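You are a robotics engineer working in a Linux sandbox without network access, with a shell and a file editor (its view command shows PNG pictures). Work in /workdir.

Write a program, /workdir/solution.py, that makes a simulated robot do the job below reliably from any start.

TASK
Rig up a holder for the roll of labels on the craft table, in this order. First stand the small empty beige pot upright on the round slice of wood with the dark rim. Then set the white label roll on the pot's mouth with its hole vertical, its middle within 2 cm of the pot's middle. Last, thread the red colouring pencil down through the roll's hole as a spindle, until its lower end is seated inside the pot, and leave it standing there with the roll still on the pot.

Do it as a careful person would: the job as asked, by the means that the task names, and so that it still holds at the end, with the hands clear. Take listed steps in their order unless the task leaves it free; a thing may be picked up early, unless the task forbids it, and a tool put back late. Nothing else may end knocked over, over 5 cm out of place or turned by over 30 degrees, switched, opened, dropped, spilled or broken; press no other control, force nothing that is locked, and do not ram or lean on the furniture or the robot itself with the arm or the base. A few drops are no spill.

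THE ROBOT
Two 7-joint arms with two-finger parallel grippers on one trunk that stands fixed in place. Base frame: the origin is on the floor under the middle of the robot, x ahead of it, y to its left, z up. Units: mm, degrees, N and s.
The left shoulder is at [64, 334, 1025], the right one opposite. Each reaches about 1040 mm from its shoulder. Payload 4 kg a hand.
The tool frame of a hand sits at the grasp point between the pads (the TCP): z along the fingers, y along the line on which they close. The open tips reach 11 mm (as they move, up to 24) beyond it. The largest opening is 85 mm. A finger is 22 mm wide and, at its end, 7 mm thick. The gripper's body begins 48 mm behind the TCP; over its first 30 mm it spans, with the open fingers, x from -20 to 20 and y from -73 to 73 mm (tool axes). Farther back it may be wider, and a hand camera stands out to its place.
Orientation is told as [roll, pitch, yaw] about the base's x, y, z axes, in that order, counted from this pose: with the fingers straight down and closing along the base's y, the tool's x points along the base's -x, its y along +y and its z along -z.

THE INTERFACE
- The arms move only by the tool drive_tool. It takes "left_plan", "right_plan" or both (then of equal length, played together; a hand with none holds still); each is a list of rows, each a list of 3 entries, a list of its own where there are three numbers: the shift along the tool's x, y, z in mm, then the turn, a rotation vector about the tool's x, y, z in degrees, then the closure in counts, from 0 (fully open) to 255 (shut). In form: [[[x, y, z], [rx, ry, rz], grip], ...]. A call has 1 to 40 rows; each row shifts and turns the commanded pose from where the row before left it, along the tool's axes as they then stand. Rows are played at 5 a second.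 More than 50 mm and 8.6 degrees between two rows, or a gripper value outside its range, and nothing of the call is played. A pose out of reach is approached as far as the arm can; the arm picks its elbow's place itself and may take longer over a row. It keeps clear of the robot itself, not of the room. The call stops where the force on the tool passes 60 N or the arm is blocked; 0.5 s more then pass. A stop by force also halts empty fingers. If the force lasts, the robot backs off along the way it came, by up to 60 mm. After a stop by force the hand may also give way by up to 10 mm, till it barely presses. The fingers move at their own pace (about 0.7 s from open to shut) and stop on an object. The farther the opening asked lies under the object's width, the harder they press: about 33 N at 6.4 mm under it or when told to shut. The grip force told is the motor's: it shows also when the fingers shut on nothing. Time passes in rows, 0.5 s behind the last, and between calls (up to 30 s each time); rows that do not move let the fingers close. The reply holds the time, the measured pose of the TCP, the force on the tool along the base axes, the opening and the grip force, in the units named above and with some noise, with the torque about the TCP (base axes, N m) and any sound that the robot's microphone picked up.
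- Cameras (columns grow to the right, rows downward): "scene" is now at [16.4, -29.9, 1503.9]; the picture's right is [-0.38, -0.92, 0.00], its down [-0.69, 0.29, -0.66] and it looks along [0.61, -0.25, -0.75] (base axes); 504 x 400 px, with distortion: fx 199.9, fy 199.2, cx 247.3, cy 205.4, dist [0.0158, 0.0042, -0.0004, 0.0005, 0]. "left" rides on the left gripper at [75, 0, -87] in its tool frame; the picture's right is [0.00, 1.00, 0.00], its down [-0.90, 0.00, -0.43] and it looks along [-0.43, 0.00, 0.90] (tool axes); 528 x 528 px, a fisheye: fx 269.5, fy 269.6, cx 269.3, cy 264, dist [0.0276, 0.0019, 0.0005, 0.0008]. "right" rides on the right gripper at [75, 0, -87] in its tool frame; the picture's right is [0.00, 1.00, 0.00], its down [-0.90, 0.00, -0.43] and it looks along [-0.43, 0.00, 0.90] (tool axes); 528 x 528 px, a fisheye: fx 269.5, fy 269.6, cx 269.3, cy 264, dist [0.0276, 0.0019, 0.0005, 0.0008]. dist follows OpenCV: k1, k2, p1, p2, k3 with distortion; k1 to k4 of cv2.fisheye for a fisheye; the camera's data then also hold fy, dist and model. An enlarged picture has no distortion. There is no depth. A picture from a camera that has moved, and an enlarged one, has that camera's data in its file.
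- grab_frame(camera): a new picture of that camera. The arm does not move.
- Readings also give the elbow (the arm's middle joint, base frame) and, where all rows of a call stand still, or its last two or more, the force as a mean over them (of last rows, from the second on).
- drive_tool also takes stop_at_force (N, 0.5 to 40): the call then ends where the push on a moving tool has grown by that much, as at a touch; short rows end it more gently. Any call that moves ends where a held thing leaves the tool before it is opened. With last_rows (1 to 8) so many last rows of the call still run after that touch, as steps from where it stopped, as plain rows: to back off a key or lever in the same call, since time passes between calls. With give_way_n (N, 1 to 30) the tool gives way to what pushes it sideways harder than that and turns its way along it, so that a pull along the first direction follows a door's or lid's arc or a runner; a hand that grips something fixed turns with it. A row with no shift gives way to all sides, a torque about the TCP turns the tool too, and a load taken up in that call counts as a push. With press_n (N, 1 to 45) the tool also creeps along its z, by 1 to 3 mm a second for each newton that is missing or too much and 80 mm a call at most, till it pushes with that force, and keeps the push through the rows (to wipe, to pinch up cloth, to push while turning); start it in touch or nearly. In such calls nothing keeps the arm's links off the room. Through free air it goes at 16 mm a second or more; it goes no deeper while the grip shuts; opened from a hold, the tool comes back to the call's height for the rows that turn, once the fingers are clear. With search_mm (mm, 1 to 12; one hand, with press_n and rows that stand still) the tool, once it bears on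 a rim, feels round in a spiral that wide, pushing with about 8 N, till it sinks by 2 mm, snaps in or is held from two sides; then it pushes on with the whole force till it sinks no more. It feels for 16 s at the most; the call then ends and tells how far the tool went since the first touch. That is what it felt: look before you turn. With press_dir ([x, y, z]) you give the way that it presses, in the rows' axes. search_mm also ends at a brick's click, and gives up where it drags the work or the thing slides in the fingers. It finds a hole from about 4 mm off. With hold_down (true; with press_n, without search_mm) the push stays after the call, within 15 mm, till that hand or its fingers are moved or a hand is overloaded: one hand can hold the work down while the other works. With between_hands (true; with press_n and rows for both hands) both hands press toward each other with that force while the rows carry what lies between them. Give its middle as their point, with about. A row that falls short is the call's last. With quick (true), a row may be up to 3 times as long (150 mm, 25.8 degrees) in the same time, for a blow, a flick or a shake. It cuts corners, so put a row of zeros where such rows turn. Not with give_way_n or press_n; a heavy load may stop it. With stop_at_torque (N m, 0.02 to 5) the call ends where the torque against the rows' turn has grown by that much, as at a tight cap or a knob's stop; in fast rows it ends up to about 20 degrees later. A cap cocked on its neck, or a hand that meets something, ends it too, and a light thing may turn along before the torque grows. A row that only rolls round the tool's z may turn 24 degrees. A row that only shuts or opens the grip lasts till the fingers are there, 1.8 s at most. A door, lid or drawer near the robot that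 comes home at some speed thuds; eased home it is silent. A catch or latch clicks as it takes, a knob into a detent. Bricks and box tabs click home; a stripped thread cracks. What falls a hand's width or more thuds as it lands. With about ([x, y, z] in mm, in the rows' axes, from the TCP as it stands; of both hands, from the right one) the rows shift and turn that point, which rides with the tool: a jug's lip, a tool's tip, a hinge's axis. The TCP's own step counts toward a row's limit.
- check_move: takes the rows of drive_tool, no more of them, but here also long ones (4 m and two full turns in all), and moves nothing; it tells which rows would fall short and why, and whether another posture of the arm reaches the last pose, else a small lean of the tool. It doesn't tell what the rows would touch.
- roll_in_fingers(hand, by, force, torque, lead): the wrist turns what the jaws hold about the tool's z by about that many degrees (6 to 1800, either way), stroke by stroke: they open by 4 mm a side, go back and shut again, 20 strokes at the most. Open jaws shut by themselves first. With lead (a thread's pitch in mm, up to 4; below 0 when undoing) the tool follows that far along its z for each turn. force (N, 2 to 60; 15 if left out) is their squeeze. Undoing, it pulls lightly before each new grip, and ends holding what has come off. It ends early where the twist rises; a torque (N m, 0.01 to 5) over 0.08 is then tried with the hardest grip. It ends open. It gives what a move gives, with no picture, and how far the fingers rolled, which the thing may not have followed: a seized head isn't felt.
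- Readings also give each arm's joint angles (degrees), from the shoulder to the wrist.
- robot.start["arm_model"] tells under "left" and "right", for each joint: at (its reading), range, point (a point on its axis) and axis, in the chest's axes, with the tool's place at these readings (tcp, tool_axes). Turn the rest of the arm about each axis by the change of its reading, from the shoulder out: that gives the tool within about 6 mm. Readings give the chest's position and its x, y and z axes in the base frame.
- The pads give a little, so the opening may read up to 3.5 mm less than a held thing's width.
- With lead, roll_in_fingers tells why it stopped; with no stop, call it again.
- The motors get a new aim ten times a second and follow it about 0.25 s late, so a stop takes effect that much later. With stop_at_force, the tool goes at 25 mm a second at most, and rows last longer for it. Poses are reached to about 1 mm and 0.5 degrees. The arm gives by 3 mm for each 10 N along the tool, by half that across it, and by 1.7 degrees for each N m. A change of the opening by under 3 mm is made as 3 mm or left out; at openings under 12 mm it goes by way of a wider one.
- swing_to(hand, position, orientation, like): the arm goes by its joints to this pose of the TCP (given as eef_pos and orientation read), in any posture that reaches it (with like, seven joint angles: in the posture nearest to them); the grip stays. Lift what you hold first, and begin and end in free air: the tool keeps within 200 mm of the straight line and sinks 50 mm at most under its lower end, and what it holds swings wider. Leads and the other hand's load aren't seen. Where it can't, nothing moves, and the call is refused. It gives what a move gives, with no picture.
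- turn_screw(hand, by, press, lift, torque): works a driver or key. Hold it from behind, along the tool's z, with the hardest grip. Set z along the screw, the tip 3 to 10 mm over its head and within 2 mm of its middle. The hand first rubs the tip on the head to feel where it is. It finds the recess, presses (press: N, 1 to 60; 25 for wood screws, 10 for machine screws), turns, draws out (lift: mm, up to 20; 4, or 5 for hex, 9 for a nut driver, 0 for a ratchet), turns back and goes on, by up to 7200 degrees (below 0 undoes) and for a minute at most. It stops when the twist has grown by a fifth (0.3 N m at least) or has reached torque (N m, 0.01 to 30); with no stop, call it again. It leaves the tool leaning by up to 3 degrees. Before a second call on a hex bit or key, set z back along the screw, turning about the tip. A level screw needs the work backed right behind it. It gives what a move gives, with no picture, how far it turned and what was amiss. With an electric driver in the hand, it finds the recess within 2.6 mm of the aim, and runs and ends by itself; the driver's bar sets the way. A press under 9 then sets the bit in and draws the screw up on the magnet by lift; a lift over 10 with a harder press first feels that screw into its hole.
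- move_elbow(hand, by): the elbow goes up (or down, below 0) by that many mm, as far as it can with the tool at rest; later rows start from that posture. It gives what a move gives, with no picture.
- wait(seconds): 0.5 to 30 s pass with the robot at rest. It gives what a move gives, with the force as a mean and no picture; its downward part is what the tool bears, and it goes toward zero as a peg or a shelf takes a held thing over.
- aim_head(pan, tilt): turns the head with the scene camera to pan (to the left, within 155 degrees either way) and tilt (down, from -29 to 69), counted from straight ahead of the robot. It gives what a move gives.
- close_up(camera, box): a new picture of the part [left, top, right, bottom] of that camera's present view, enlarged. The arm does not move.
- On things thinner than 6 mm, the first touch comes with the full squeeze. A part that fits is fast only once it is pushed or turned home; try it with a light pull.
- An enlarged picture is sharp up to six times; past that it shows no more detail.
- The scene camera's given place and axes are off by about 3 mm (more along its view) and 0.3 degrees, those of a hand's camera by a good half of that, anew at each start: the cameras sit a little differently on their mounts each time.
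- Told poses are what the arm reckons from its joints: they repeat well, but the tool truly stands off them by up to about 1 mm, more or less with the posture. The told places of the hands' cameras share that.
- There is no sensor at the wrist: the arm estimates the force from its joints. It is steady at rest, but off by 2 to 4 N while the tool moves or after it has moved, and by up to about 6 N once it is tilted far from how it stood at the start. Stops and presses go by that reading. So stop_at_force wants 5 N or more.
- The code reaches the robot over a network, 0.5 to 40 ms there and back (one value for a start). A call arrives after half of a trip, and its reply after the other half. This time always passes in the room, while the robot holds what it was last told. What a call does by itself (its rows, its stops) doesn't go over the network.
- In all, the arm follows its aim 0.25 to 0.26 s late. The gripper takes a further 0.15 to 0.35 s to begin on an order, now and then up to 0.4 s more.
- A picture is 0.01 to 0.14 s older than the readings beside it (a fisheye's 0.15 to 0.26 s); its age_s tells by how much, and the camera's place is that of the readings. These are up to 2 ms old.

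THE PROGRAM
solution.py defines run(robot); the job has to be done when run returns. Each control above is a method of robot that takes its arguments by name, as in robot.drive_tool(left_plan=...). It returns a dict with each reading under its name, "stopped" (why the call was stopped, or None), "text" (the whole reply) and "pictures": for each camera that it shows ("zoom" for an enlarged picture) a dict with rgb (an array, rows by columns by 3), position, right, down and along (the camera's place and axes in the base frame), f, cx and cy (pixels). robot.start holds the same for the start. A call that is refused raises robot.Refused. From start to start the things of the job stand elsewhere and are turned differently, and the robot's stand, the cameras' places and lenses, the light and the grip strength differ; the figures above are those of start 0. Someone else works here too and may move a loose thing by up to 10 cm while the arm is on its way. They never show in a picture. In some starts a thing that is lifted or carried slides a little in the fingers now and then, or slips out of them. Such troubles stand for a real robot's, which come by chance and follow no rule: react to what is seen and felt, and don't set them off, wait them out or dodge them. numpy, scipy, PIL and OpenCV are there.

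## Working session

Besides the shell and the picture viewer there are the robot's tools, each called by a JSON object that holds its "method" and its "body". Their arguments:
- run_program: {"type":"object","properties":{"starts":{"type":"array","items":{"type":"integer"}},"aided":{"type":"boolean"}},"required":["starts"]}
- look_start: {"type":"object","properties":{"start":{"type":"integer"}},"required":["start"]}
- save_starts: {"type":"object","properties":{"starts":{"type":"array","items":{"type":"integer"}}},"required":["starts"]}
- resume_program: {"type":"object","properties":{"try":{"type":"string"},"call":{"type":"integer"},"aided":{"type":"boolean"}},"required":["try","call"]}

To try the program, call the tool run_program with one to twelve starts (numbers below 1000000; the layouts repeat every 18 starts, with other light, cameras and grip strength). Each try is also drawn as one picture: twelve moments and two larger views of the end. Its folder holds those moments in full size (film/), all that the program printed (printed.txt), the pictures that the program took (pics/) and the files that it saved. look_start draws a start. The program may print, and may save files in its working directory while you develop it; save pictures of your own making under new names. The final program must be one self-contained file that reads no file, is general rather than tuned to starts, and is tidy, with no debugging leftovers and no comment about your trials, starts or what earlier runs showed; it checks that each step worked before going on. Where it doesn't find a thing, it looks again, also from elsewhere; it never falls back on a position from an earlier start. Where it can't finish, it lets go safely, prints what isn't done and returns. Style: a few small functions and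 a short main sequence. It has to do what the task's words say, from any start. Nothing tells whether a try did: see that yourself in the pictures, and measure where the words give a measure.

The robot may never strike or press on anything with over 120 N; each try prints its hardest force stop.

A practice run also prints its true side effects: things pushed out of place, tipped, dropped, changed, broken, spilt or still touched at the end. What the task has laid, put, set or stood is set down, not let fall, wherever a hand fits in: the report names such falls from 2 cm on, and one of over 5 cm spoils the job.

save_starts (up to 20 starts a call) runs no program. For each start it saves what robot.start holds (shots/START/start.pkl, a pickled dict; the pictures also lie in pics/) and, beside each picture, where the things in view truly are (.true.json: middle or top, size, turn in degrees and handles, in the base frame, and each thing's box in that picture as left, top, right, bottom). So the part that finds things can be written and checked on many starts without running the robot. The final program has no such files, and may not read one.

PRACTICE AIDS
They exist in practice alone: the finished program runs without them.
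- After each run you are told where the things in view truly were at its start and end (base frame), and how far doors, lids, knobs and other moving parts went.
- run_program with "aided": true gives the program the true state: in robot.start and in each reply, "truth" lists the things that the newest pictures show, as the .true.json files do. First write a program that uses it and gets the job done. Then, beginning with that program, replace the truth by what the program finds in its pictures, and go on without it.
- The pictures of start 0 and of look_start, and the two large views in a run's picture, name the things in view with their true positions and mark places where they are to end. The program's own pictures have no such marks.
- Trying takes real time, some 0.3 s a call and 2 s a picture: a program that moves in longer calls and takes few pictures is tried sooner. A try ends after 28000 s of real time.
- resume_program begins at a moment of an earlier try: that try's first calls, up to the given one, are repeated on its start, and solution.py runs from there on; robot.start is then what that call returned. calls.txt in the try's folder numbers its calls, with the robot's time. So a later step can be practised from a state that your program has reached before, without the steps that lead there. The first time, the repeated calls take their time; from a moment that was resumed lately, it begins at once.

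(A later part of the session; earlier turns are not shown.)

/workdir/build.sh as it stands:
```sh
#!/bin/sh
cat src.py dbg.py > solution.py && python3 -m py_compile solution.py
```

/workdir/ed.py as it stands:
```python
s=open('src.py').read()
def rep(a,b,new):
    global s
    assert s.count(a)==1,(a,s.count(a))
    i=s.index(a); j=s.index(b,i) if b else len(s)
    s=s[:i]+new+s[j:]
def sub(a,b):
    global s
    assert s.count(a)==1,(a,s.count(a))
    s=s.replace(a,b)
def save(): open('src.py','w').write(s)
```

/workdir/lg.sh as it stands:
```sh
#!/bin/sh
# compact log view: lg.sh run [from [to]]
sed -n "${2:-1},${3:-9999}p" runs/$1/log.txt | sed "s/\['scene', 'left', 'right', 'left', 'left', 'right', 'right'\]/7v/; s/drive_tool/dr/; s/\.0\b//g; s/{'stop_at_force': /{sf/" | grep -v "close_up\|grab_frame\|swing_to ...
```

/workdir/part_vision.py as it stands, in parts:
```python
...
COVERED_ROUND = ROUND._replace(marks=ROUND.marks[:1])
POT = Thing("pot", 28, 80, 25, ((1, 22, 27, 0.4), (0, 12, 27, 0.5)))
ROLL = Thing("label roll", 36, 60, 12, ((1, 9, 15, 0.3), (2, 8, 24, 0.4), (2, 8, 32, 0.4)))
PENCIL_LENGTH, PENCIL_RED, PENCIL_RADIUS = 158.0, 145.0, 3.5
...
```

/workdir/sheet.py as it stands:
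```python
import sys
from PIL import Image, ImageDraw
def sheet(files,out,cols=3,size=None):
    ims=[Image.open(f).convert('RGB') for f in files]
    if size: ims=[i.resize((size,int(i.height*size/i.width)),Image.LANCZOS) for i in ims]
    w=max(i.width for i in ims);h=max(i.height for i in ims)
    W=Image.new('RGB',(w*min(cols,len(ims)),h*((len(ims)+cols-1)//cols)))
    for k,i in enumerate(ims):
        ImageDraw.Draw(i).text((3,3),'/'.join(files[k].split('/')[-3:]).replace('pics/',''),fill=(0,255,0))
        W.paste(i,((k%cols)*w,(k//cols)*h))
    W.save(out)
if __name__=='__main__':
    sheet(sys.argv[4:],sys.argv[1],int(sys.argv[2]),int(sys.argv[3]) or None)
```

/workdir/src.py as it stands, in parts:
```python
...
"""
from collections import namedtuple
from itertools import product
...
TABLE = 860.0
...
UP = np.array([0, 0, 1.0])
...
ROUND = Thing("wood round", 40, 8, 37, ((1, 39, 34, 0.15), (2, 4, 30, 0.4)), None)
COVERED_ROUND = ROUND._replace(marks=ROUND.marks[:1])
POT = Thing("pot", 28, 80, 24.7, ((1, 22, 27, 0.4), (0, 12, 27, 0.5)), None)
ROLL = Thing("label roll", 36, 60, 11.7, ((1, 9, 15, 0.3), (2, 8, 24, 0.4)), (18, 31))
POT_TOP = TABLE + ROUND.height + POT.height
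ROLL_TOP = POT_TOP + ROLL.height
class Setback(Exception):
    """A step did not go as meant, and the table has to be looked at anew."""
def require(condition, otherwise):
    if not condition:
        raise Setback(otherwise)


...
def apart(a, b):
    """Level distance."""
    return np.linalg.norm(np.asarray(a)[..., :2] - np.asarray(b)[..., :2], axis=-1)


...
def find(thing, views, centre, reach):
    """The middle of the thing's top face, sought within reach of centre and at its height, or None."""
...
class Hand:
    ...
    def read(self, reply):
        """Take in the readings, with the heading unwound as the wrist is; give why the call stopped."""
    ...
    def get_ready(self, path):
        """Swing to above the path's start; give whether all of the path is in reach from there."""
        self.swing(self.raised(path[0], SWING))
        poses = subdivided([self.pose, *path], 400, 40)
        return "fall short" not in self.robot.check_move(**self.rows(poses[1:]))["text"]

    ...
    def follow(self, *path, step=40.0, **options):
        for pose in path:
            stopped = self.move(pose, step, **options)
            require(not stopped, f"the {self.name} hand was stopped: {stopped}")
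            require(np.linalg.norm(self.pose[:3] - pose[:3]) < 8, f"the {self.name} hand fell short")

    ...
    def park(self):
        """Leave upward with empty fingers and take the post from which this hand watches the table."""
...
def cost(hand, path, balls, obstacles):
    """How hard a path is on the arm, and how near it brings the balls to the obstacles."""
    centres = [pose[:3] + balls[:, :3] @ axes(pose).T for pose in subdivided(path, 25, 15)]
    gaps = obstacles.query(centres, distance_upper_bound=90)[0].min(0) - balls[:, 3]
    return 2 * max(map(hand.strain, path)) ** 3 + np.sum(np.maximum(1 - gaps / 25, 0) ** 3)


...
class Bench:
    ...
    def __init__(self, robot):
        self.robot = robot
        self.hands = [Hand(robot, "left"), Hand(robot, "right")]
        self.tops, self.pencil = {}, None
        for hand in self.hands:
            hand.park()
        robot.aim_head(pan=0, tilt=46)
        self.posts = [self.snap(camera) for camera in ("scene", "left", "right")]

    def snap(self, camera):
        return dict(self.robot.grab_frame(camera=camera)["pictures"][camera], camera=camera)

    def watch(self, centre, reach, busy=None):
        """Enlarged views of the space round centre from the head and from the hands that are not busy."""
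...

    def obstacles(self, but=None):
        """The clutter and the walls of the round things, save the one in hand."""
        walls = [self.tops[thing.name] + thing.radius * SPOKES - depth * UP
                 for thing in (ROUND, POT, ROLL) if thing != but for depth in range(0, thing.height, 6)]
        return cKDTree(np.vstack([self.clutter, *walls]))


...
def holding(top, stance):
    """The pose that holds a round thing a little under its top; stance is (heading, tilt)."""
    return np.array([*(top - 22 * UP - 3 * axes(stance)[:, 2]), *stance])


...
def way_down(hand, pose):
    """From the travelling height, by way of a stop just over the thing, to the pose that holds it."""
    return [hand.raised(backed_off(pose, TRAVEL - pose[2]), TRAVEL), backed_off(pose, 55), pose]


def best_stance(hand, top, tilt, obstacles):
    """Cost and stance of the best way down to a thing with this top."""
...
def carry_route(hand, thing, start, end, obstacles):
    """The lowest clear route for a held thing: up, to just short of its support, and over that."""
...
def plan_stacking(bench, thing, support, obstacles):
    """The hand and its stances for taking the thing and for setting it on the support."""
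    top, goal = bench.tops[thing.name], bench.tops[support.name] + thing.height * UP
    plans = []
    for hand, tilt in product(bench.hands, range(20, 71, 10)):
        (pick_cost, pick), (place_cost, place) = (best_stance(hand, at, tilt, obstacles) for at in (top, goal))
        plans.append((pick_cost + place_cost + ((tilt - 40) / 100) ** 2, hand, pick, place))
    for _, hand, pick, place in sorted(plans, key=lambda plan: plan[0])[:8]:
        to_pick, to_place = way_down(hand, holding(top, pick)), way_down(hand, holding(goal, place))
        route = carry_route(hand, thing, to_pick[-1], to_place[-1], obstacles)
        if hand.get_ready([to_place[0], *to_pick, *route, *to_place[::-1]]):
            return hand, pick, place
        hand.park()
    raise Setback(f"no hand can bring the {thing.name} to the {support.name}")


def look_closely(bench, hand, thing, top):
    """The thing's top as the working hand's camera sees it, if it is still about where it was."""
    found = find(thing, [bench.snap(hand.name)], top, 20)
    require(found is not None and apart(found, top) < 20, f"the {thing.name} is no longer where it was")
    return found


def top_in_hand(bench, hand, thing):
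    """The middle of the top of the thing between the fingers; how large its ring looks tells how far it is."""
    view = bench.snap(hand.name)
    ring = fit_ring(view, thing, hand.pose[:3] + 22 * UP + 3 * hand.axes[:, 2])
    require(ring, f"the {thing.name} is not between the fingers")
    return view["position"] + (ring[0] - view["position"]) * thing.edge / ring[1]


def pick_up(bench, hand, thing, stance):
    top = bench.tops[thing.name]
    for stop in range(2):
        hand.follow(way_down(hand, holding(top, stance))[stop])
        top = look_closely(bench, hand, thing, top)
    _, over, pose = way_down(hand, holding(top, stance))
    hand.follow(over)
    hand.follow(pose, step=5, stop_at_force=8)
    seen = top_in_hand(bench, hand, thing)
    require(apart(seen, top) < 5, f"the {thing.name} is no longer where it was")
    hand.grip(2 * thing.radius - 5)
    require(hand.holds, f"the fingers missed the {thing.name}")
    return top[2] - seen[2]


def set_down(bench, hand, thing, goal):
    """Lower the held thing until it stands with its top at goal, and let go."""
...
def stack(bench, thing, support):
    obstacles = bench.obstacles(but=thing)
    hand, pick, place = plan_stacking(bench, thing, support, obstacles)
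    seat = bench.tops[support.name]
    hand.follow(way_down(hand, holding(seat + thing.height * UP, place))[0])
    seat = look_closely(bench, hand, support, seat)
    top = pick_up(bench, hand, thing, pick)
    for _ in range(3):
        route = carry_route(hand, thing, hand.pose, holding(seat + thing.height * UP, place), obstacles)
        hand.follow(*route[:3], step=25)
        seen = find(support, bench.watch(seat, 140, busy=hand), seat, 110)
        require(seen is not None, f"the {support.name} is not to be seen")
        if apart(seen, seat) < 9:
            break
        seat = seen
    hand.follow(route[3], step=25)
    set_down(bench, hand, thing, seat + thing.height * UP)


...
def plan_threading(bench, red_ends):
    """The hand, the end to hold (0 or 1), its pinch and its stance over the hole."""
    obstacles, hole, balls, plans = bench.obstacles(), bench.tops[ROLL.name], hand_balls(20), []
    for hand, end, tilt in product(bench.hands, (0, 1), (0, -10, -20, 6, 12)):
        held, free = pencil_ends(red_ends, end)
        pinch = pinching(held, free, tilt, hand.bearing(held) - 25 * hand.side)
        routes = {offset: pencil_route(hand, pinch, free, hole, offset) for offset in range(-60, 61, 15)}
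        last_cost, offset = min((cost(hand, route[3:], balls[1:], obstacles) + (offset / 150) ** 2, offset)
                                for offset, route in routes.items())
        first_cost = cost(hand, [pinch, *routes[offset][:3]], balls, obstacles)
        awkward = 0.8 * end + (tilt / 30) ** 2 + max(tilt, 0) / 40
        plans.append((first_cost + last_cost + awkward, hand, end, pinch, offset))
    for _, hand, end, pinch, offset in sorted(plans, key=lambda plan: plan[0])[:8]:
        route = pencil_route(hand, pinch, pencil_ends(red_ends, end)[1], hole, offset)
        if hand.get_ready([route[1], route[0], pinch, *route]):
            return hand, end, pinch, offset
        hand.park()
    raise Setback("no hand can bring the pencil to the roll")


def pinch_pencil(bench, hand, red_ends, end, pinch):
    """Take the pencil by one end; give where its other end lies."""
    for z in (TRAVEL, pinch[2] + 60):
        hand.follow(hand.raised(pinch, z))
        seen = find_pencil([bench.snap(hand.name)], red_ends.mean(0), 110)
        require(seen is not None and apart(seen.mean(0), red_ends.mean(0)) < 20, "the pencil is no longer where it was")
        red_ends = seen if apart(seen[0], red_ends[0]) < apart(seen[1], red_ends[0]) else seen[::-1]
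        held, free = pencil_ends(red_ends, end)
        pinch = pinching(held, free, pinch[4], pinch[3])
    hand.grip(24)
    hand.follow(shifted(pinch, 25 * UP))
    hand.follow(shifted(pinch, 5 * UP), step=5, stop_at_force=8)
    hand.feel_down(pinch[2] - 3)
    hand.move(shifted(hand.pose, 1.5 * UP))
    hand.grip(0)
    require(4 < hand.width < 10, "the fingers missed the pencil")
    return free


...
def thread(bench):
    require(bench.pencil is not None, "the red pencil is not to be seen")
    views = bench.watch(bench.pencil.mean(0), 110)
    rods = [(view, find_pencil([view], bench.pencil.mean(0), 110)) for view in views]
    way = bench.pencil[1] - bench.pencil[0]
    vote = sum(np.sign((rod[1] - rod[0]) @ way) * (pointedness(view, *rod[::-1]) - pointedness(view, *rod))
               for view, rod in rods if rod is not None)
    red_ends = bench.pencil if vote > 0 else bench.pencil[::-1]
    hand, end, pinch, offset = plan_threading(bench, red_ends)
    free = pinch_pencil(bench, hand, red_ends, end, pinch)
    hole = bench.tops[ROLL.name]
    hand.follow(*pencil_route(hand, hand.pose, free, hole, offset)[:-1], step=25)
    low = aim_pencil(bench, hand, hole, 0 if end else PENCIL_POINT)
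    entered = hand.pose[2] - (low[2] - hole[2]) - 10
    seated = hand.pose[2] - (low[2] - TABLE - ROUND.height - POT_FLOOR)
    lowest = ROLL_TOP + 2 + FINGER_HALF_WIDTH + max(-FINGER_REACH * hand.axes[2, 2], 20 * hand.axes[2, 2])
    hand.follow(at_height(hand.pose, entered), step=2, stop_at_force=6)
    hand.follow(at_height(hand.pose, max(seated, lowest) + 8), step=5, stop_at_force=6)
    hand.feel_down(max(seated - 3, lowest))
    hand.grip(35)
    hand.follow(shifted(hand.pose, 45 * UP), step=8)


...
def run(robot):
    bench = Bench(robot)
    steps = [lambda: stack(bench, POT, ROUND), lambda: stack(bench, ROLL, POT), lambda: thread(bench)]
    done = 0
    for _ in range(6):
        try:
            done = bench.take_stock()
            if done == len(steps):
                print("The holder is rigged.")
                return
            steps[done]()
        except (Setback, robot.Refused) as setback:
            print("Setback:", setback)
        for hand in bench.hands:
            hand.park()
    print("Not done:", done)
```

View /workdir/pics/a.png

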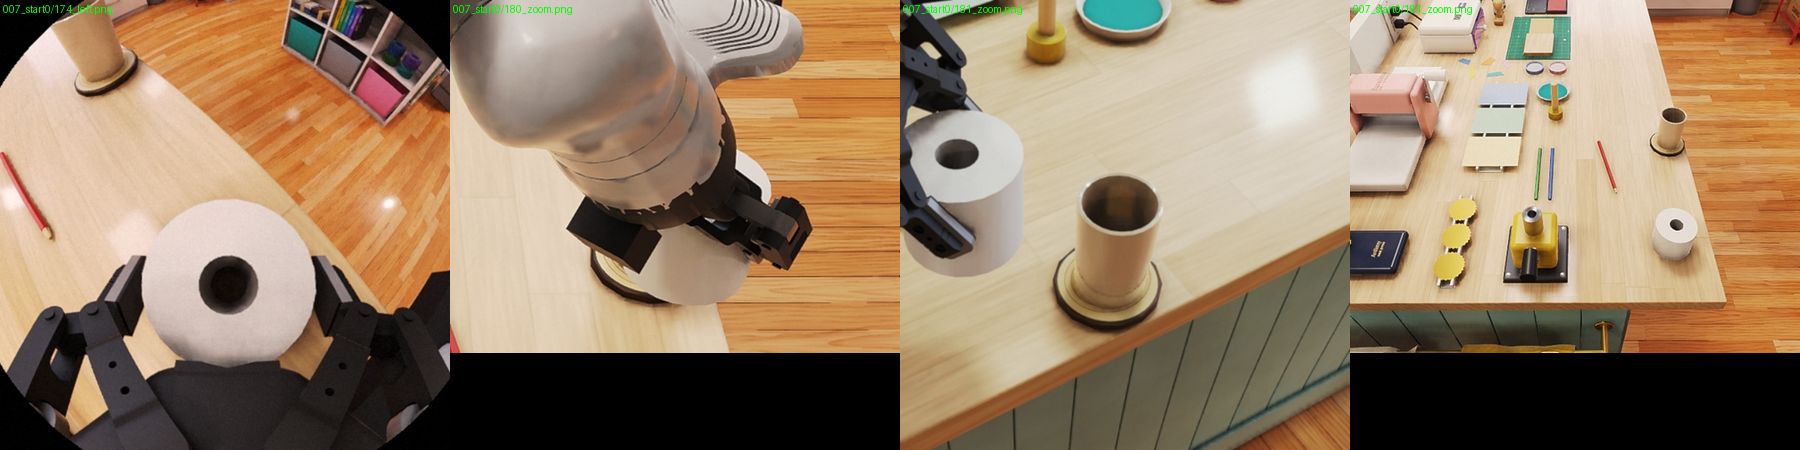

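```bash
cd /workdir && python3 - <<'E'
exec(open('ed.py').read())
sub("    return top[2] - seen[2]\n","")
sub("""    seen = top_in_hand(bench, hand, thing)
    require(apart(seen, top) < 5,""","""    require(apart(top_in_hand(bench, hand, thing), top) < 5,""")
sub('28, 80, 24.7,','28, 80, 25,')
sub('36, 60, 11.7,','36, 60, 12,')
rep("    top = pick_up(bench, hand, thing, pick)","    set_down(bench, hand, thing, seat",'''    pick_up(bench, hand, thing, pick)
    route = carry_route(hand, thing, hand.pose, holding(seat + thing.height * UP, place), obstacles)
    hand.follow(*route[:3], step=25)
    sightings = (find(support, [view], seat, 12) for view in [bench.snap(hand.name), *bench.watch(seat, 70, hand)])
    require(any(seen is not None and apart(seen, seat) < 10 for seen in sightings),
            f"the {support.name} is no longer where it was")
    hand.follow(route[3], step=25)
''')
sub("from collections import namedtuple","from collections import Counter, namedtuple")
sub("self.tops, self.pencil = {}, None\n","self.tops, self.pencil, self.tried = {}, None, Counter()\n")
rep("    plans = []\n    for hand, tilt in product","def look_closely",'''    plans = []
    for hand, tilt in product(bench.hands, range(20, 71, 10)):
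        (pick_cost, pick), (place_cost, place) = (best_stance(hand, at, tilt, obstacles) for at in (top, goal))
        to_pick, to_place = way_down(hand, holding(top, pick)), way_down(hand, holding(goal, place))
        plans.append(Plan(pick_cost + place_cost + ((tilt - 40) / 100) ** 2, hand, (thing.name, tilt),
                          [to_place[0], *to_pick, to_pick[1], *to_place[1:]], (pick, place)))
    return bench.choose(plans, f"no hand can bring the {thing.name} to the {support.name}")


''')
sub("hand, pick, place = plan_stacking(","hand, (pick, place) = plan_stacking(")
sub("POT_TOP = TABLE + ROUND","""Plan = namedtuple("Plan", "cost hand kind path choices")
POT_TOP = TABLE + ROUND""")
sub("    def obstacles(self, but=None):",'''    def choose(self, plans, otherwise):
        """Make ready for the cheapest plan in reach, rather one not yet tried; give its hand and choices."""
        def price(plan):
            return plan.cost + 0.2 * self.tried[plan.hand, plan.kind[0]] + 0.2 * self.tried[plan.hand, plan.kind]

        for plan in sorted(plans, key=price)[:6]:
            self.tried.update([(plan.hand, plan.kind[0]), (plan.hand, plan.kind)])
            if plan.hand.get_ready(plan.path):
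                return plan.hand, plan.choices
            plan.hand.park()
        raise Setback(otherwise)

    def obstacles(self, but=None):''')
rep("        first_cost = cost(hand, [pinch","def pinch_pencil",'''        route = routes[offset]
        first_cost = cost(hand, [pinch, *route[:3]], balls, obstacles)
        awkward = 0.8 * end + (tilt / 30) ** 2 + max(tilt, 0) / 40
        plans.append(Plan(first_cost + last_cost + awkward, hand, (end, tilt),
                          [route[1], route[0], pinch, *route], (end, pinch, offset)))
    return bench.choose(plans, "no hand can bring the pencil to the roll")


''')
sub("hand, end, pinch, offset = plan_threading","hand, (end, pinch, offset) = plan_threading")
sub("for _ in range(6):\n        try:","for _ in range(10):\n        try:")
save()
E
./build.sh
```

```text
(no output)
```

{"method": "run_program", "body": {"starts": [0], "aided": true}}

```text
start 0: the program ran to its end; ended at 673 s after 306 calls; force stops 0; side effects: none; picture: runs/008_start0/film.png
truly, at the start (base frame, mm): stir stick pot middle [874.0, -225.0, 900.0], turned -111.0 degrees; wood round middle [669.0, -209.0, 864.0], turned -174.0 degrees; label roll middle [425.0, -78.0, 890.0], turned 43.0 degrees; colouring pencil middle [600.0, -68.0, 863.0], turned 11.0 degrees; pencil sharpener crank middle [323.0, 70.0, 954.0], turned to 0.0 degrees (shut 0.0, open 360.0); pencil sharpener middle [390.0, 70.0, 922.0], turned 0.0 degrees; gold foil seal middle [360.0, 220.0, 874.0], turned -180.0 degrees; gold foil seal middle [420.0, 220.0, 874.0], turned -180.0 degrees; foil seal rack middle [420.0, 220.0, 867.0], turned -180.0 degrees; gold foil seal middle [480.0, 220.0, 874.0], turned -180.0 degrees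; colouring pencil middle [589.0, 53.0, 863.0], turned -180.0 degrees; colouring pencil middle [589.0, 81.0, 863.0], turned -180.0 degrees
truly, at the end (base frame, mm): stir stick pot middle [669.0, -210.0, 908.0], turned -101.0 degrees; wood round middle [669.0, -209.0, 864.0], turned -174.0 degrees; label roll middle [669.0, -211.0, 978.0], turned 35.0 degrees; colouring pencil middle [669.0, -212.0, 951.0], turned -136.0 degrees; seal embosser lever middle [390.0, 465.0, 993.0], turned to -0.0 degrees (shut 0.0, open 55.0); seal embosser middle [390.0, 420.0, 888.0], turned 0.0 degrees; roller embosser crank middle [730.0, 306.0, 995.0], turned to 0.0 degrees (shut 0.0, open 360.0); roller embosser roller middle [730.0, 420.0, 923.0], turned to -0.0 degrees (shut 0.0, open 360.0); roller embosser middle [730.0, 420.0, 927.0], turned 90.0 degrees; gold foil seal middle [420.0, 220.0, 874.0], turned -180.0 degrees; gold foil seal middle [480.0, 220.0, 874.0], turned -180.0 degrees; foil seal rack middle [420.0, 220.0, 867.0], turned -180.0 degrees; gold foil seal middle [360.0, 220.0, 874.0], turned -180.0 degrees
truly, parts that move: pencil sharpener crank turns from 0 (shut) to 360 (open) degrees: 0 at the start, 0 to 0 on the way, 0 at the end; seal embosser lever turns from 0 (shut) to 55 (open) degrees: -0 at the start, -0 to -0 on the way, -0 at the end; roller embosser crank turns from 0 (shut) to 360 (open) degrees: 0 at the start, 0 to 0 on the way, 0 at the end; roller embosser roller turns from 0 (shut) to 360 (open) degrees: -0 at the start, -0 to -0 on the way, -0 at the end
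Setback: the pot is no longer where it was
Setback: the right hand was stopped: stopped in row 8 (right hand): the held thing left the tool; the commanded pose is now the measured one
Setback: the pencil is not to be seen over the roll
Setback: the left hand was stopped: stopped in row 5 (left hand): the held thing left the tool; the commanded pose is now the measured one
The holder is rigged.
```

```bash
cd /workdir; grep -n "plan_threading" runs/008_start0/log.txt | cut -c1-80; N=$(grep -n "pointedness" runs/008_start0/log.txt | head -1 | cut -d: -f1); W=175 ./lg.sh 008_start0 $N | grep -v "pointedness\|find \[.*7v\|find_pencil \[\[" | head -120
```

```text
211:[ 312.2] plan_threading ['.', [[678.0, -50.0, 863.5], [541.6, -77.8, 863.5]]
264:[ 386.1] plan_threading ['.', [[639.2, -50.4, 863.5], [503.2, -83.8, 863.5]]
338:[ 497.1] plan_threading ['.', [[620.2, -56.7, 863.5], [484.2, -90.1, 863.5]]
390:[ 573.9] plan_threading ['.', [[616.1, -53.3, 863.5], [479.9, -87.0, 863.5]]
[ 312.2] #142 swing_to r [569.7, -97, 1150.4] [0.2, -0.2, -168.5] q [16, 42, -34, 29, 24, 112, -22] F [0.6, -0.9, 0.1] w 85.1 0   
[ 312.2] #143 check_move right every row is in reach
[ 312.2] plan_threading ['.', [[678, -50, 863.5], [541.6, -77.8, 863.5]]] -> ['right', [0, [670.1, -51.6, 883.5, 11.6, 0], -30]]
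[ 313.9] #144 dr r [625.3, -72.1, 1059.3] [-0.2, 0.2, -168.5] q [17, 50, -32, 30, 25, 103, -21] F [-0.2, -1.2, 0.9] w 85.1 0   
[ 315.7] #146 dr r [669.7, -52, 943.3] [-0.1, 0, -168.6] q [17, 60, -32, 31, 27, 93, -21] F [-1.4, -0.4, 0.9] w 85.1 0.1   
[ 317.3] #148 dr r [669.6, -52.1, 943.8] [-0.2, 0, -168.6] q [17, 60, -32, 31, 27, 93, -21] F [-1.4, -0.6, 1.1] w 24.1 0.1   
[ 318.4] #149 dr r [670.6, -51.1, 908.4] [0.3, -0.1, -169.1] q [17, 61, -31, 36, 27, 88, -23] F [0.7, -1.1, 1.8] w 24.1 0   
[ 320.4] #150 dr r [670.1, -52.2, 888.2] [-0.2, 0, -169.1] q [16, 62, -31, 39, 27, 84, -24] F [-0.5, -1.8, 1.5] w 24.1 0 {sf8}  
[ 323.1] #151 dr r [670.2, -51.8, 883.7] [-0.1, 0.1, -169.1] q [16, 62, -31, 39, 27, 83, -24] F [-1.3, -1.7, 5.4] w 24.1 0.2 {sf6}  
[ 324] #152 dr r [670.2, -51.8, 883.7] [-0.1, 0, -169.1] q [16, 62, -31, 39, 27, 83, -24] F [-0.5, -1.3, 3.5] w 24.1 0.1   
[ 325.4] #153 dr r [669.9, -51.1, 884.2] [0.2, 0, -168.7] q [16, 62, -31, 39, 27, 84, -24] F [-0.3, -0.5, 4.2] w 7.3 32.8   
[ 325.4]       TRUE colouring pencil [600, -66, 864] 11 0 [860, 867]
[ 326.9] #154 dr r [669.9, -51.7, 942.6] [0.3, 0, -168.7] q [18, 60, -30, 30, 26, 93, -21] F [0, -1.1, 0.9] w 6.9 32.5   
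[ 326.9]       TRUE colouring pencil [600, -66, 922] 11 0 [918, 925]
[ 328.9] #155 dr r [624.9, -72.1, 1059.9] [-0.3, 0.2, -168.7] q [16, 50, -33, 30, 25, 103, -22] F [0.7, -0.4, 1.1] w 0 25.7  stopped in row 8 (right hand): the held thing left
[ 331] #156 dr r [578.8, -92.7, 1130.2] [-0.2, 0.1, -168.7] q [15, 43, -34, 32, 23, 108, -22] F [-0.2, -0.8, 1] w 0 26   
[ 331.9] #157 dr r [569.6, -97, 1149.8] [0.3, 0, -168.7] q [16, 42, -33, 30, 23, 112, -22] F [1.4, -0.3, 0.7] w 0 26   
[ 333.5] #158 dr r [569.6, -97, 1149.9] [0.3, 0, -168.7] q [16, 42, -33, 30, 23, 112, -22] F [1.4, -0.1, 0.7] w 85.1 0.1   
[ 376.5] find_pencil [7v, [660, 0], 450] -> [[639.2, -50.4, 863.5], [503.2, -83.8, 863.5]]
[ 386.1] #178 swing_to r [516.9, -108.2, 1148.7] [-0.3, -9.5, -166.3] q [-156, -38, -174, 34, -5, 117, -8] F [0.4, -1.4, 1.3] w 85.1 0   
[ 386.1] #179 check_move right every row is in reach
[ 386.1] plan_threading ['.', [[639.2, -50.4, 863.5], [503.2, -83.8, 863.5]]] -> ['right', [0, [635.2, -51.4, 885.1, 13.8, -10], -30]]
[ 387.8] #180 dr r [572.3, -82.4, 1059.3] [0.2, -10.1, -166] q [-150, -49, -151, 31, -22, 113, -1] F [-1, 0.7, 0.8] w 85.1 0.1   
[ 389.6] #182 dr r [617.6, -60.9, 945.1] [0.2, -10, -166.5] q [-150, -60, -149, 30, -26, 103, -1] F [-0.7, -1, 0.2] w 85.1 0.1   
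[ 391.2] #184 dr r [617.5, -60.7, 945.1] [0.2, -10, -166.9] q [-150, -60, -149, 31, -26, 103, -2] F [-0.9, -0.7, 1] w 24.4 0   
[ 392.3] #185 dr r [635.3, -51.2, 909.4] [-0.4, -9.9, -166.7] q [-151, -65, -149, 26, -28, 103, -3] F [-1.4, -1.1, 1.2] w 24.4 0.1   
[ 394.2] #186 dr r [635.5, -50.3, 891] [0.2, -9.9, -166.3] q [-150, -65, -149, 28, -28, 100, -2] F [0.1, -0.4, 1.6] w 24.4 0 {sf8}  
[ 397.4] #187 dr r [635.4, -50.4, 884.9] [0, -9.8, -166.3] q [-150, -65, -148, 29, -29, 99, -1] F [-1.7, -1.1, 5.3] w 24.4 0 {sf6}  
[ 398.3] #188 dr r [635.4, -50.4, 884.9] [0.1, -9.9, -166.3] q [-150, -65, -148, 29, -29, 99, -1] F [-1.3, -1, 4] w 24.4 0   
[ 399.4] #189 dr r [635.8, -50, 885.2] [0, -9.8, -166.3] q [-150, -65, -148, 29, -29, 99, -1] F [-0.6, -1, 3.7] w 6.9 32.8   
[ 399.4]       TRUE colouring pencil [562, -69, 864] 14 180 [860, 867]
[ 401] #190 dr r [618.3, -59, 943.6] [0.1, -10, -166.3] q [-150, -60, -146, 30, -29, 104, -1] F [0.8, -0.9, 1.5] w 6.9 32.5   
[ 401]       TRUE colouring pencil [544, -78, 922] 14 180 [918, 926]
[ 403.3] #191 dr r [572.2, -80.7, 1060] [0.1, -10, -166.3] q [-149, -50, -146, 30, -26, 114, 0] F [0.7, 0.2, 0.3] w 6.9 32.6   
[ 403.3]       TRUE colouring pencil [498, -100, 1036] 14 179 [1031, 1042]
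[ 406.4] #192 dr r [643.5, -128.6, 1149.9] [-0.4, 35.1, 160.3] q [-121, -33, -121, 65, -11, 65, -31] F [-0.4, -1.4, -0.5] w 6.9 33.1   
[ 406.4]       TRUE colouring pencil [609, -117, 1079] -20 134 [1019, 1138]
[ 409.1] #193 dr r [650, -206.3, 1189.5] [0.6, 80, 161.7] q [-93, -48, -87, 108, 3, 0, -52] F [-0.2, -1.5, -1.2] w 6.9 32.8   
[ 409.1]       TRUE colouring pencil [673, -215, 1111] 155 89 [1032, 1190]
[ 409.1] find ['label roll', ['scene'], [670.9, -213.2, 1008], 14] -> None
[ 409.1] find ['label roll', ['left'], [670.9, -213.2, 1008], 14] -> [669.6, -220.1, 1008]
[ 409.1] rod_over [['left'], [670.9, -213.2, 1008], 'right'] -> None
[ 412] #196 dr r [644.4, -128.4, 1149.5] [0, 35.5, 160.4] q [-121, -32, -123, 65, -9, 64, -32] F [-0.7, -2.3, 0.8] w 6.9 32.7   
[ 412]       TRUE colouring pencil [609, -116, 1077] -20 133 [1017, 1137]
[ 415.3] #197 dr r [571, -81, 1059.3] [-0.3, -10.3, -166] q [-149, -50, -146, 30, -26, 114, 0] F [0.3, -1.1, 0.6] w 6.9 33.2   
[ 415.3]       TRUE colouring pencil [495, -101, 1036] 14 179 [1031, 1041]
[ 418.7] #198 dr r [618.8, -58.4, 944.1] [0.3, -10, -166.6] q [-150, -60, -147, 30, -28, 104, -1] F [-0.9, -1.6, 0.2] w 6.9 32.9   
[ 418.7]       TRUE colouring pencil [543, -77, 920] 13 179 [915, 926]
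[ 427.2] #199 dr r [618.9, -59.1, 911.6] [-0.2, -9.9, -166.5] q [-149, -60, -149, 36, -27, 98, 0] F [-0.7, 0.2, 1.1] w 6.9 32.7 {sf6}  
[ 427.2]       TRUE colouring pencil [543, -78, 888] 13 179 [882, 893]
[ 435.3] #200 dr r [619, -58.4, 885.3] [-0.2, -10, -166.5] q [-148, -62, -148, 38, -28, 95, 1] F [-1.9, -0.9, 4.7] w 6.9 32.9 {sf6}  
[ 435.3]       TRUE colouring pencil [543, -77, 863] 14 180 [860, 867]
[ 436.4] #201 dr r [618.8, -57.4, 884.7] [-0.2, -9.9, -166.4] q [-148, -62, -148, 38, -28, 95, 1] F [-0.7, -0.9, 3.3] w 26.7 0.1   
[ 438.4] #202 dr r [610.3, -62.5, 953.5] [0.3, -10, -166.5] q [-149, -58, -149, 33, -26, 103, -1] F [0.4, 0, 1.1] w 26.7 0   
[ 441.2] #203 dr r [522.4, -104.9, 1142.4] [-0.1, -9.7, -166.4] q [-156, -39, -175, 33, -5, 118, -8] F [-0.8, -0.7, 0.6] w 26.7 0.1   
[ 442.7] #204 dr r [522.5, -104.9, 1142.2] [-0.1, -9.7, -166.4] q [-156, -39, -175, 33, -5, 118, -8] F [-0.8, -0.7, 0.5] w 85.1 0   
[ 485.1] find_pencil [7v, [660, 0], 450] -> [[620.2, -56.7, 863.5], [484.2, -90.1, 863.5]]
[ 497.1] #224 swing_to l [514.4, 10.2, 1149.9] [0, -0.2, -166.4] q [25, 41, -36, 32, 24, 111, -58] F [0.8, 0.8, -1.5] w 85.1 0.1   
[ 497.1] #225 check_move left every row is in reach
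[ 497.1] plan_threading ['.', [[620.2, -56.7, 863.5], [484.2, -90.1, 863.5]]] -> ['left', [0, [612.4, -58.6, 883.5, 13.8, 0], 15]]
[ 498.9] #226 dr l [563.5, -23.4, 1060.1] [0.1, 0.2, -165.9] q [26, 49, -33, 33, 25, 102, -58] F [0.6, 0.2, -1.1] w 85.1 0   
[ 500.7] #228 dr l [606.2, -56, 943.3] [0, 0.2, -166.3] q [28, 60, -33, 32, 28, 92, -58] F [2, 0.1, 0] w 85.1 0.2   
[ 502.3] #230 dr l [606.2, -55.9, 943.3] [0, 0.2, -166.3] q [28, 60, -33, 32, 28, 92, -58] F [2.1, 0.1, -0.1] w 24.8 0   
[ 503.4] #231 dr l [615.3, -60.9, 909.6] [0.1, -0.2, -166.8] q [28, 63, -32, 32, 28, 90, -57] F [1.3, 0, -1.2] w 24.8 0   
[ 505.5] #232 dr l [614.1, -61.2, 888.1] [-0.3, -0.1, -166.3] q [27, 64, -32, 34, 28, 87, -58] F [0.9, -0.1, -0.4] w 24.8 0.1 {sf8}  
[ 508.2] #233 dr l [614.1, -61.2, 884.1] [-0.1, 0, -166.4] q [27, 64, -32, 36, 28, 86, -59] F [0.3, 0.5, 0.6] w 24.4 0.2 {sf6} stopped in row 11 (left hand): the force on the 
[ 509.1] #234 dr l [614.1, -61.2, 884.9] [-0.1, 0, -166.4] q [27, 63, -32, 35, 28, 86, -58] F [0.5, 0.2, -0.6] w 24.4 0.2   
[ 510.3] #235 dr l [614.1, -61.2, 885] [-0.1, 0, -166.4] q [27, 63, -32, 35, 28, 86, -58] F [0.7, 0.3, -0.4] w 6.9 32.9   
[ 510.3]       TRUE colouring pencil [544, -78, 864] 14 180 [860, 867]
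[ 511.6] #236 dr l [605.9, -55.4, 945.7] [0.1, 0.1, -166.3] q [28, 60, -31, 32, 27, 92, -57] F [2, -0.3, -1.1] w 0 26.6  stopped in row 5 (left hand): the held thing left the 
[ 511.6]       TRUE colouring pencil [539, -74, 863] 14 180 [860, 867]
[ 513.5] #237 dr l [581.5, -38.2, 1016.1] [0.1, 0.1, -166.3] q [27, 53, -31, 32, 25, 98, -57] F [1.8, -1.2, -2.1] w 0 27.2   
[ 515.5] #238 dr l [515.5, 8.3, 1150.4] [0.1, 0.1, -166.3] q [26, 41, -31, 32, 21, 111, -57] F [1.2, -0.4, -1.8] w 0 26.6   
[ 517.2] #239 dr l [515.5, 8.2, 1150.2] [0.1, 0.1, -166.3] q [26, 41, -31, 32, 21, 111, -57] F [1.1, -0.4, -1.9] w 85.1 0.1   
[ 562] find_pencil [7v, [660, 0], 450] -> [[616.1, -53.3, 863.5], [479.9, -87, 863.5]]
[ 573.9] #259 swing_to l [489.4, 31.1, 1149.9] [0.2, -10.3, -166.3] q [21, 41, -33, 32, 13, 116, -56] F [1.4, 1, -1.7] w 85.1 0.2   
[ 573.9] #260 check_move left every row is in reach
[ 573.9] plan_threading ['.', [[616.1, -53.3, 863.5], [479.9, -87, 863.5]]] -> ['left', [0, [612.1, -54.3, 885.1, 13.9, -10], 0]]
[ 575.7] #261 dr l [538.5, -1.6, 1059.6] [-0.3, -9.9, -165.8] q [23, 50, -30, 32, 15, 108, -55] F [1.9, 0.4, -0.6] w 85.1 0.1   
[ 577.5] #263 dr l [581.8, -34.6, 945.4] [0.1, -9.8, -166.4] q [25, 60, -28, 30, 16, 98, -53] F [2.7, 0.1, -2] w 85.1 0.1   
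[ 579.2] #265 dr l [582, -34.3, 945.6] [0.1, -9.8, -166.4] q [25, 60, -28, 30, 16, 98, -53] F [2.7, 0.2, -2] w 24.1 0.1   
[ 580.9] #266 dr l [612.6, -55.6, 908.3] [0, -10, -166.4] q [31, 75, -32, 2, 24, 110, -48] F [1.5, 1.1, -2.3] w 24.1 0   
[ 582.9] #267 dr l [616.8, -57.8, 892.2] [0.1, -9.9, -166.4] q [31, 76, -28, 2, 20, 108, -48] F [0.9, 0.8, -2.4] w 24.1 0.1 {sf8}  
[ 586.2] #268 dr l [616.3, -57.6, 885.6] [0.1, -9.9, -166.4] q [30, 74, -28, 8, 20, 105, -49] F [1.7, 0.8, -1.2] w 24.1 0.4 {sf6} stopped in row 14 (left hand): the force on t
[ 587.2] #269 dr l [616.4, -57.5, 886.6] [0.1, -9.9, -166.4] q [30, 74, -28, 8, 20, 105, -49] F [1.2, 1.1, -1.5] w 24.1 0   
[ 588.3] #270 dr l [616.4, -57.5, 886.7] [0.1, -9.9, -166.4] q [30, 74, -28, 8, 20, 105, -49] F [1.2, 1, -1.5] w 6.9 33   
[ 588.3]       TRUE colouring pencil [539, -76, 864] 13 180 [860, 867]
[ 590] #271 dr l [575.2, -29.4, 946.6] [0.1, -9.9, -166.4] q [24, 59, -30, 34, 17, 96, -54] F [2.5, 0.8, -1.4] w 6.9 32.8   
[ 590]       TRUE colouring pencil [498, -47, 924] 13 180 [920, 927]
[ 592.4] #272 dr l [533.9, -0.6, 1060.7] [-0.3, -9.7, -166.4] q [23, 49, -30, 34, 14, 107, -55] F [1.1, 0.2, -1.1] w 6.9 33.2   
[ 592.4]       TRUE colouring pencil [457, -18, 1037] 13 179 [1034, 1041]
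[ 596.3] #273 dr l [635.2, -127.6, 1150.1] [0.2, 34.8, 138.8] q [23, 40, -39, 46, 30, 65, -10] F [-0.2, 2.7, -0.2] w 6.9 33   
[ 596.3]       TRUE colouring pencil [605, -101, 1078] -41 135 [1020, 1136]
[ 599.5] #274 dr l [652.7, -198.6, 1191.7] [-0.7, 80.1, 137.7] q [61, 32, 31, 88, 28, -21, -41] F [-1.1, 3.8, 4.1] w 6.9 32.7   
[ 599.5]       TRUE colouring pencil [671, -213, 1112] -125 90 [1033, 1191]
[ 599.5]       TRUE colouring pencil [671, -213, 1112] -126 90 [1033, 1191]
[ 599.5] find ['label roll', ['scene'], [671, -213.1, 1008], 14] -> [672.2, -208.7, 1008]
[ 599.5] find ['label roll', ['right'], [671, -213.1, 1008], 14] -> [671.3, -208.6, 1008]
[ 599.5] rod_over [['scene', 'right'], [671, -213.1, 1008], 'left'] -> [[672.5, -215.4, 1044], [672.1, -215.7, 1144]]
[ 600.6] #277 dr l [651.3, -196.7, 1186.6] [-0.4, 80.1, 137.9] q [61, 32, 31, 89, 28, -22, -40] F [-1, 3.1, 4.1] w 6.9 32.2   
[ 600.6]       TRUE colouring pencil [669, -211, 1107] -124 90 [1028, 1186]
[ 600.6] find ['label roll', ['scene'], [671, -213.1, 1008], 14] -> [672.2, -208.7, 1008]
[ 600.6] find ['label roll', ['right'], [671, -213.1, 1008], 14] -> [671.2, -208.7, 1008]
[ 600.6] rod_over [['scene', 'right'], [671, -213.1, 1008], 'left'] -> [[670.9, -213.7, 1039], [670.7, -213.8, 1138]]
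[ 600.6] aim_pencil ['.', 'left', [671, -213.1, 1008], 15] -> [670.9, -213.6, 1024]
[ 605.5] #280 dr l [651.5, -196, 1159.9] [-0.5, 80.1, 137.8] q [62, 34, 33, 92, 24, -26, -38] F [-1.7, 3.9, 4.1] w 6.9 33.2 {sf6}  
[ 605.5]       TRUE colouring pencil [669, -211, 1081] -119 90 [1002, 1160]
[ 613.4] #281 dr l [651.4, -196.6, 1043.5] [1.8, 80.4, 140] q [63, 46, 34, 98, 12, -42, -32] F [-1.8, 3.5, 2.5] w 6.9 32.8 {sf6}  
[ 613.4]       TRUE colouring pencil [669, -212, 964] 106 90 [885, 1043]
[ 617.1] #282 dr l [651.6, -196.7, 1031.7] [-0.5, 80.1, 137.8] q [64, 48, 36, 98, 11, -43, -33] F [-1.3, 2.6, 3.9] w 6.9 32.9 {sf6}  
[ 617.1]       TRUE colouring pencil [669, -211, 952] -118 90 [873, 1031]
[ 618.4] #283 dr l [651.6, -196.7, 1031.7] [-0.4, 80.1, 137.9] q [64, 48, 36, 98, 11, -43, -33] F [-1.3, 2.6, 3.9] w 34.6 0.1   
[ 618.4]       TRUE colouring pencil [670, -210, 951] 32 90 [872, 1030]
[ 621] #284 dr l [651.2, -196.6, 1076.7] [-0.4, 80.1, 137.9] q [63, 42, 35, 97, 15, -38, -33] F [-1.8, 1.7, 3.7] w 34.6 0.1   
[ 621]       TRUE colouring pencil [669, -212, 951] -136 90 [872, 1030]
[ 622.9] #285 dr l [651.2, -196.6, 1146.9] [-0.4, 80.1, 137.9] q [62, 35, 33, 93, 22, -28, -36] F [-2.1, 4.7, 3.4] w 34.6 0   
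[ 623.8] #286 dr l [651.1, -196.7, 1150] [-0.4, 80.1, 137.9] q [62, 35, 32, 92, 22, -27, -36] F [-1.5, 3.8, 3.2] w 34.6 0.1   
[ 625.4] #287 dr l [651, -196.4, 1149.2] [1.5, 80.3, 139.8] q [62, 35, 33, 93, 21, -28, -36] F [-1.1, 4.3, 3.4] w 85.1 0   
[ 669.6] find_pencil [7v, [660, 0], 450] -> None
[ 669.6] is_threaded ['.'] -> True
```

View /workdir/runs/008_start0/film.png

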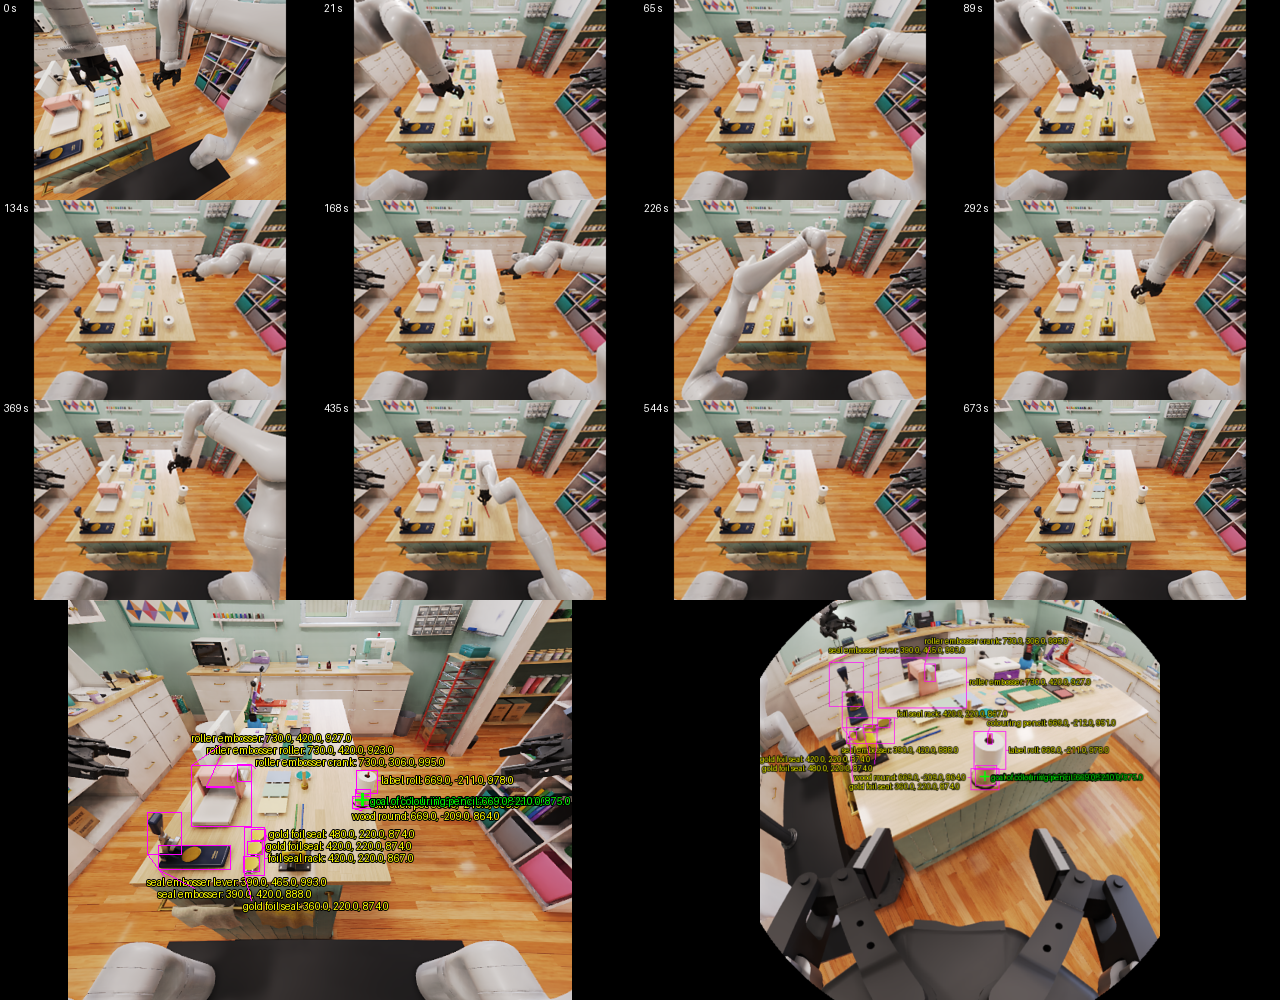

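```bash
cd /workdir && python3 - <<'E'
import glob,json
for f in sorted(glob.glob('runs/008_start0/pics/*.json')):
    if 'true' in f: continue
    n=f.split('/')[-1]
    if int(n[:3])>200:
        print(n[:-5],end=' ')
E
head -c 600 runs/008_start0/pics/011_zoom.json; grep -n "close_up" runs/008_start0/calls.txt | head -3; ls -la --time-style=full-iso runs/008_start0 | head
```

```text
202_right 205_zoom 206_zoom 207_zoom 211_right 214_right 225_zoom 226_zoom 239_zoom 240_zoom 241_zoom 243_left 246_left 250_right 252_right 256_zoom 257_zoom 258_zoom 262_left 264_left 277_zoom 278_zoom 279_zoom 281_left 283_left 288_right 290_right 293_zoom 294_zoom 295_zoom 300_left 302_left 313_zoom 314_zoom 316_zoom 317_zoom 328_zoom 329_zoom 330_zoom 333_left 335_left 339_right 341_right 344_zoom 345_zoom 346_zoom {"position": [24.5, 0.1, 1507.4], "right": [0.0012, -1.0, 0.0], "down": [-0.7196, -0.0009, -0.6944], "along": [0.6944, 0.0008, -0.7196], "f": 444.0, "cx": 253.8, "cy": 169.8, "age_s": 0.019}9:9 13.5 s close_up
10:10 13.5 s close_up
11:11 13.6 s close_up
total 1716
drwxr-xr-x  4 agent agent    4096 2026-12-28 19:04:32.384857886 +0000 .
drwxr-xr-x 12 agent agent    4096 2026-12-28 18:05:07.608707530 +0000 ..
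-rw-r--r--  1 agent agent    6655 1970-01-01 00:00:00.000000000 +0000 calls.txt
drwxr-xr-x  2 agent agent    4096 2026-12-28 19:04:32.256857881 +0000 film
-rw-r--r--  1 agent agent 1619317 1970-01-01 00:00:00.000000000 +0000 film.png
-rw-r--r--  1 agent agent   49385 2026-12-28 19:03:41.988855760 +0000 log.txt
drwxr-xr-x  2 agent agent   12288 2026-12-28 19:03:41.947801119 +0000 pics
-rw-r--r--  1 agent agent     397 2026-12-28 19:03:41.988855760 +0000 printed.txt
-rw-r--r--  1 agent agent   37587 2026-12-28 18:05:07.615716634 +0000 solution.py
```

```bash
cd /workdir && for r in runs/*; do a=$(stat -c %Y $r/solution.py); b=$(stat -c %Y $r/printed.txt); echo $r $(date -u -d @$a +%T) $((b-a))s calls $(wc -l < $r/calls.txt) pics $(ls $r/pics | grep -c png) $(tail -1 $r/calls.txt); done; nproc; uptime; ls -la --time-style=full-iso runs/008_start0/pics | sed -n 4,12p
```

```text
runs/002_start0 15:27:32 228s calls 35 pics 17 35 64.5 s check_move
runs/003_start0 15:36:12 225s calls 37 pics 13 37 52.5 s drive_tool
runs/003_start1 15:36:20 172s calls 24 pics 13 24 37.1 s grab_frame
runs/003_start2 15:36:11 163s calls 23 pics 13 23 34.6 s grab_frame
runs/004_start3 15:47:43 1s calls 21 pics 13 21 49.9 s close_up
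runs/004_start7 15:47:43 0s calls 21 pics 13 21 48.8 s close_up
runs/005_start0 15:59:22 1450s calls 140 pics 54 140 329.4 s swing_to
runs/006_start0 16:34:05 2245s calls 185 pics 71 185 431.3 s swing_to
runs/007_start0 17:16:05 2675s calls 238 pics 82 238 546.4 s swing_to
runs/008_start0 18:05:07 3514s calls 306 pics 110 306 673.1 s close_up
2
 19:12:50 up  4:22,  0 users,  load average: 0.05, 0.02, 0.00
-rw-r--r-- 1 agent agent    268 1970-01-01 00:00:00.000000000 +0000 000_left.json
-rw-r--r-- 1 agent agent 430763 1970-01-01 00:00:00.000000000 +0000 000_left.png
-rw-r--r-- 1 agent agent    271 1970-01-01 00:00:00.000000000 +0000 000_right.json
-rw-r--r-- 1 agent agent 361144 1970-01-01 00:00:00.000000000 +0000 000_right.png
-rw-r--r-- 1 agent agent    273 1970-01-01 00:00:00.000000000 +0000 000_scene.json
-rw-r--r-- 1 agent agent 320234 1970-01-01 00:00:00.000000000 +0000 000_scene.png
-rw-r--r-- 1 agent agent    268 1970-01-01 00:00:00.000000000 +0000 008_scene.json
-rw-r--r-- 1 agent agent 314237 1970-01-01 00:00:00.000000000 +0000 008_scene.png
-rw-r--r-- 1 agent agent    273 1970-01-01 00:00:00.000000000 +0000 009_left.json
```

```bash
cd /workdir && python3 sheet.py pics/a.png 4 450 runs/008_start0/pics/{225_zoom,226_zoom,313_zoom,314_zoom,344_zoom,345_zoom,346_zoom,214_right}.png
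```

```text
(no output)
```

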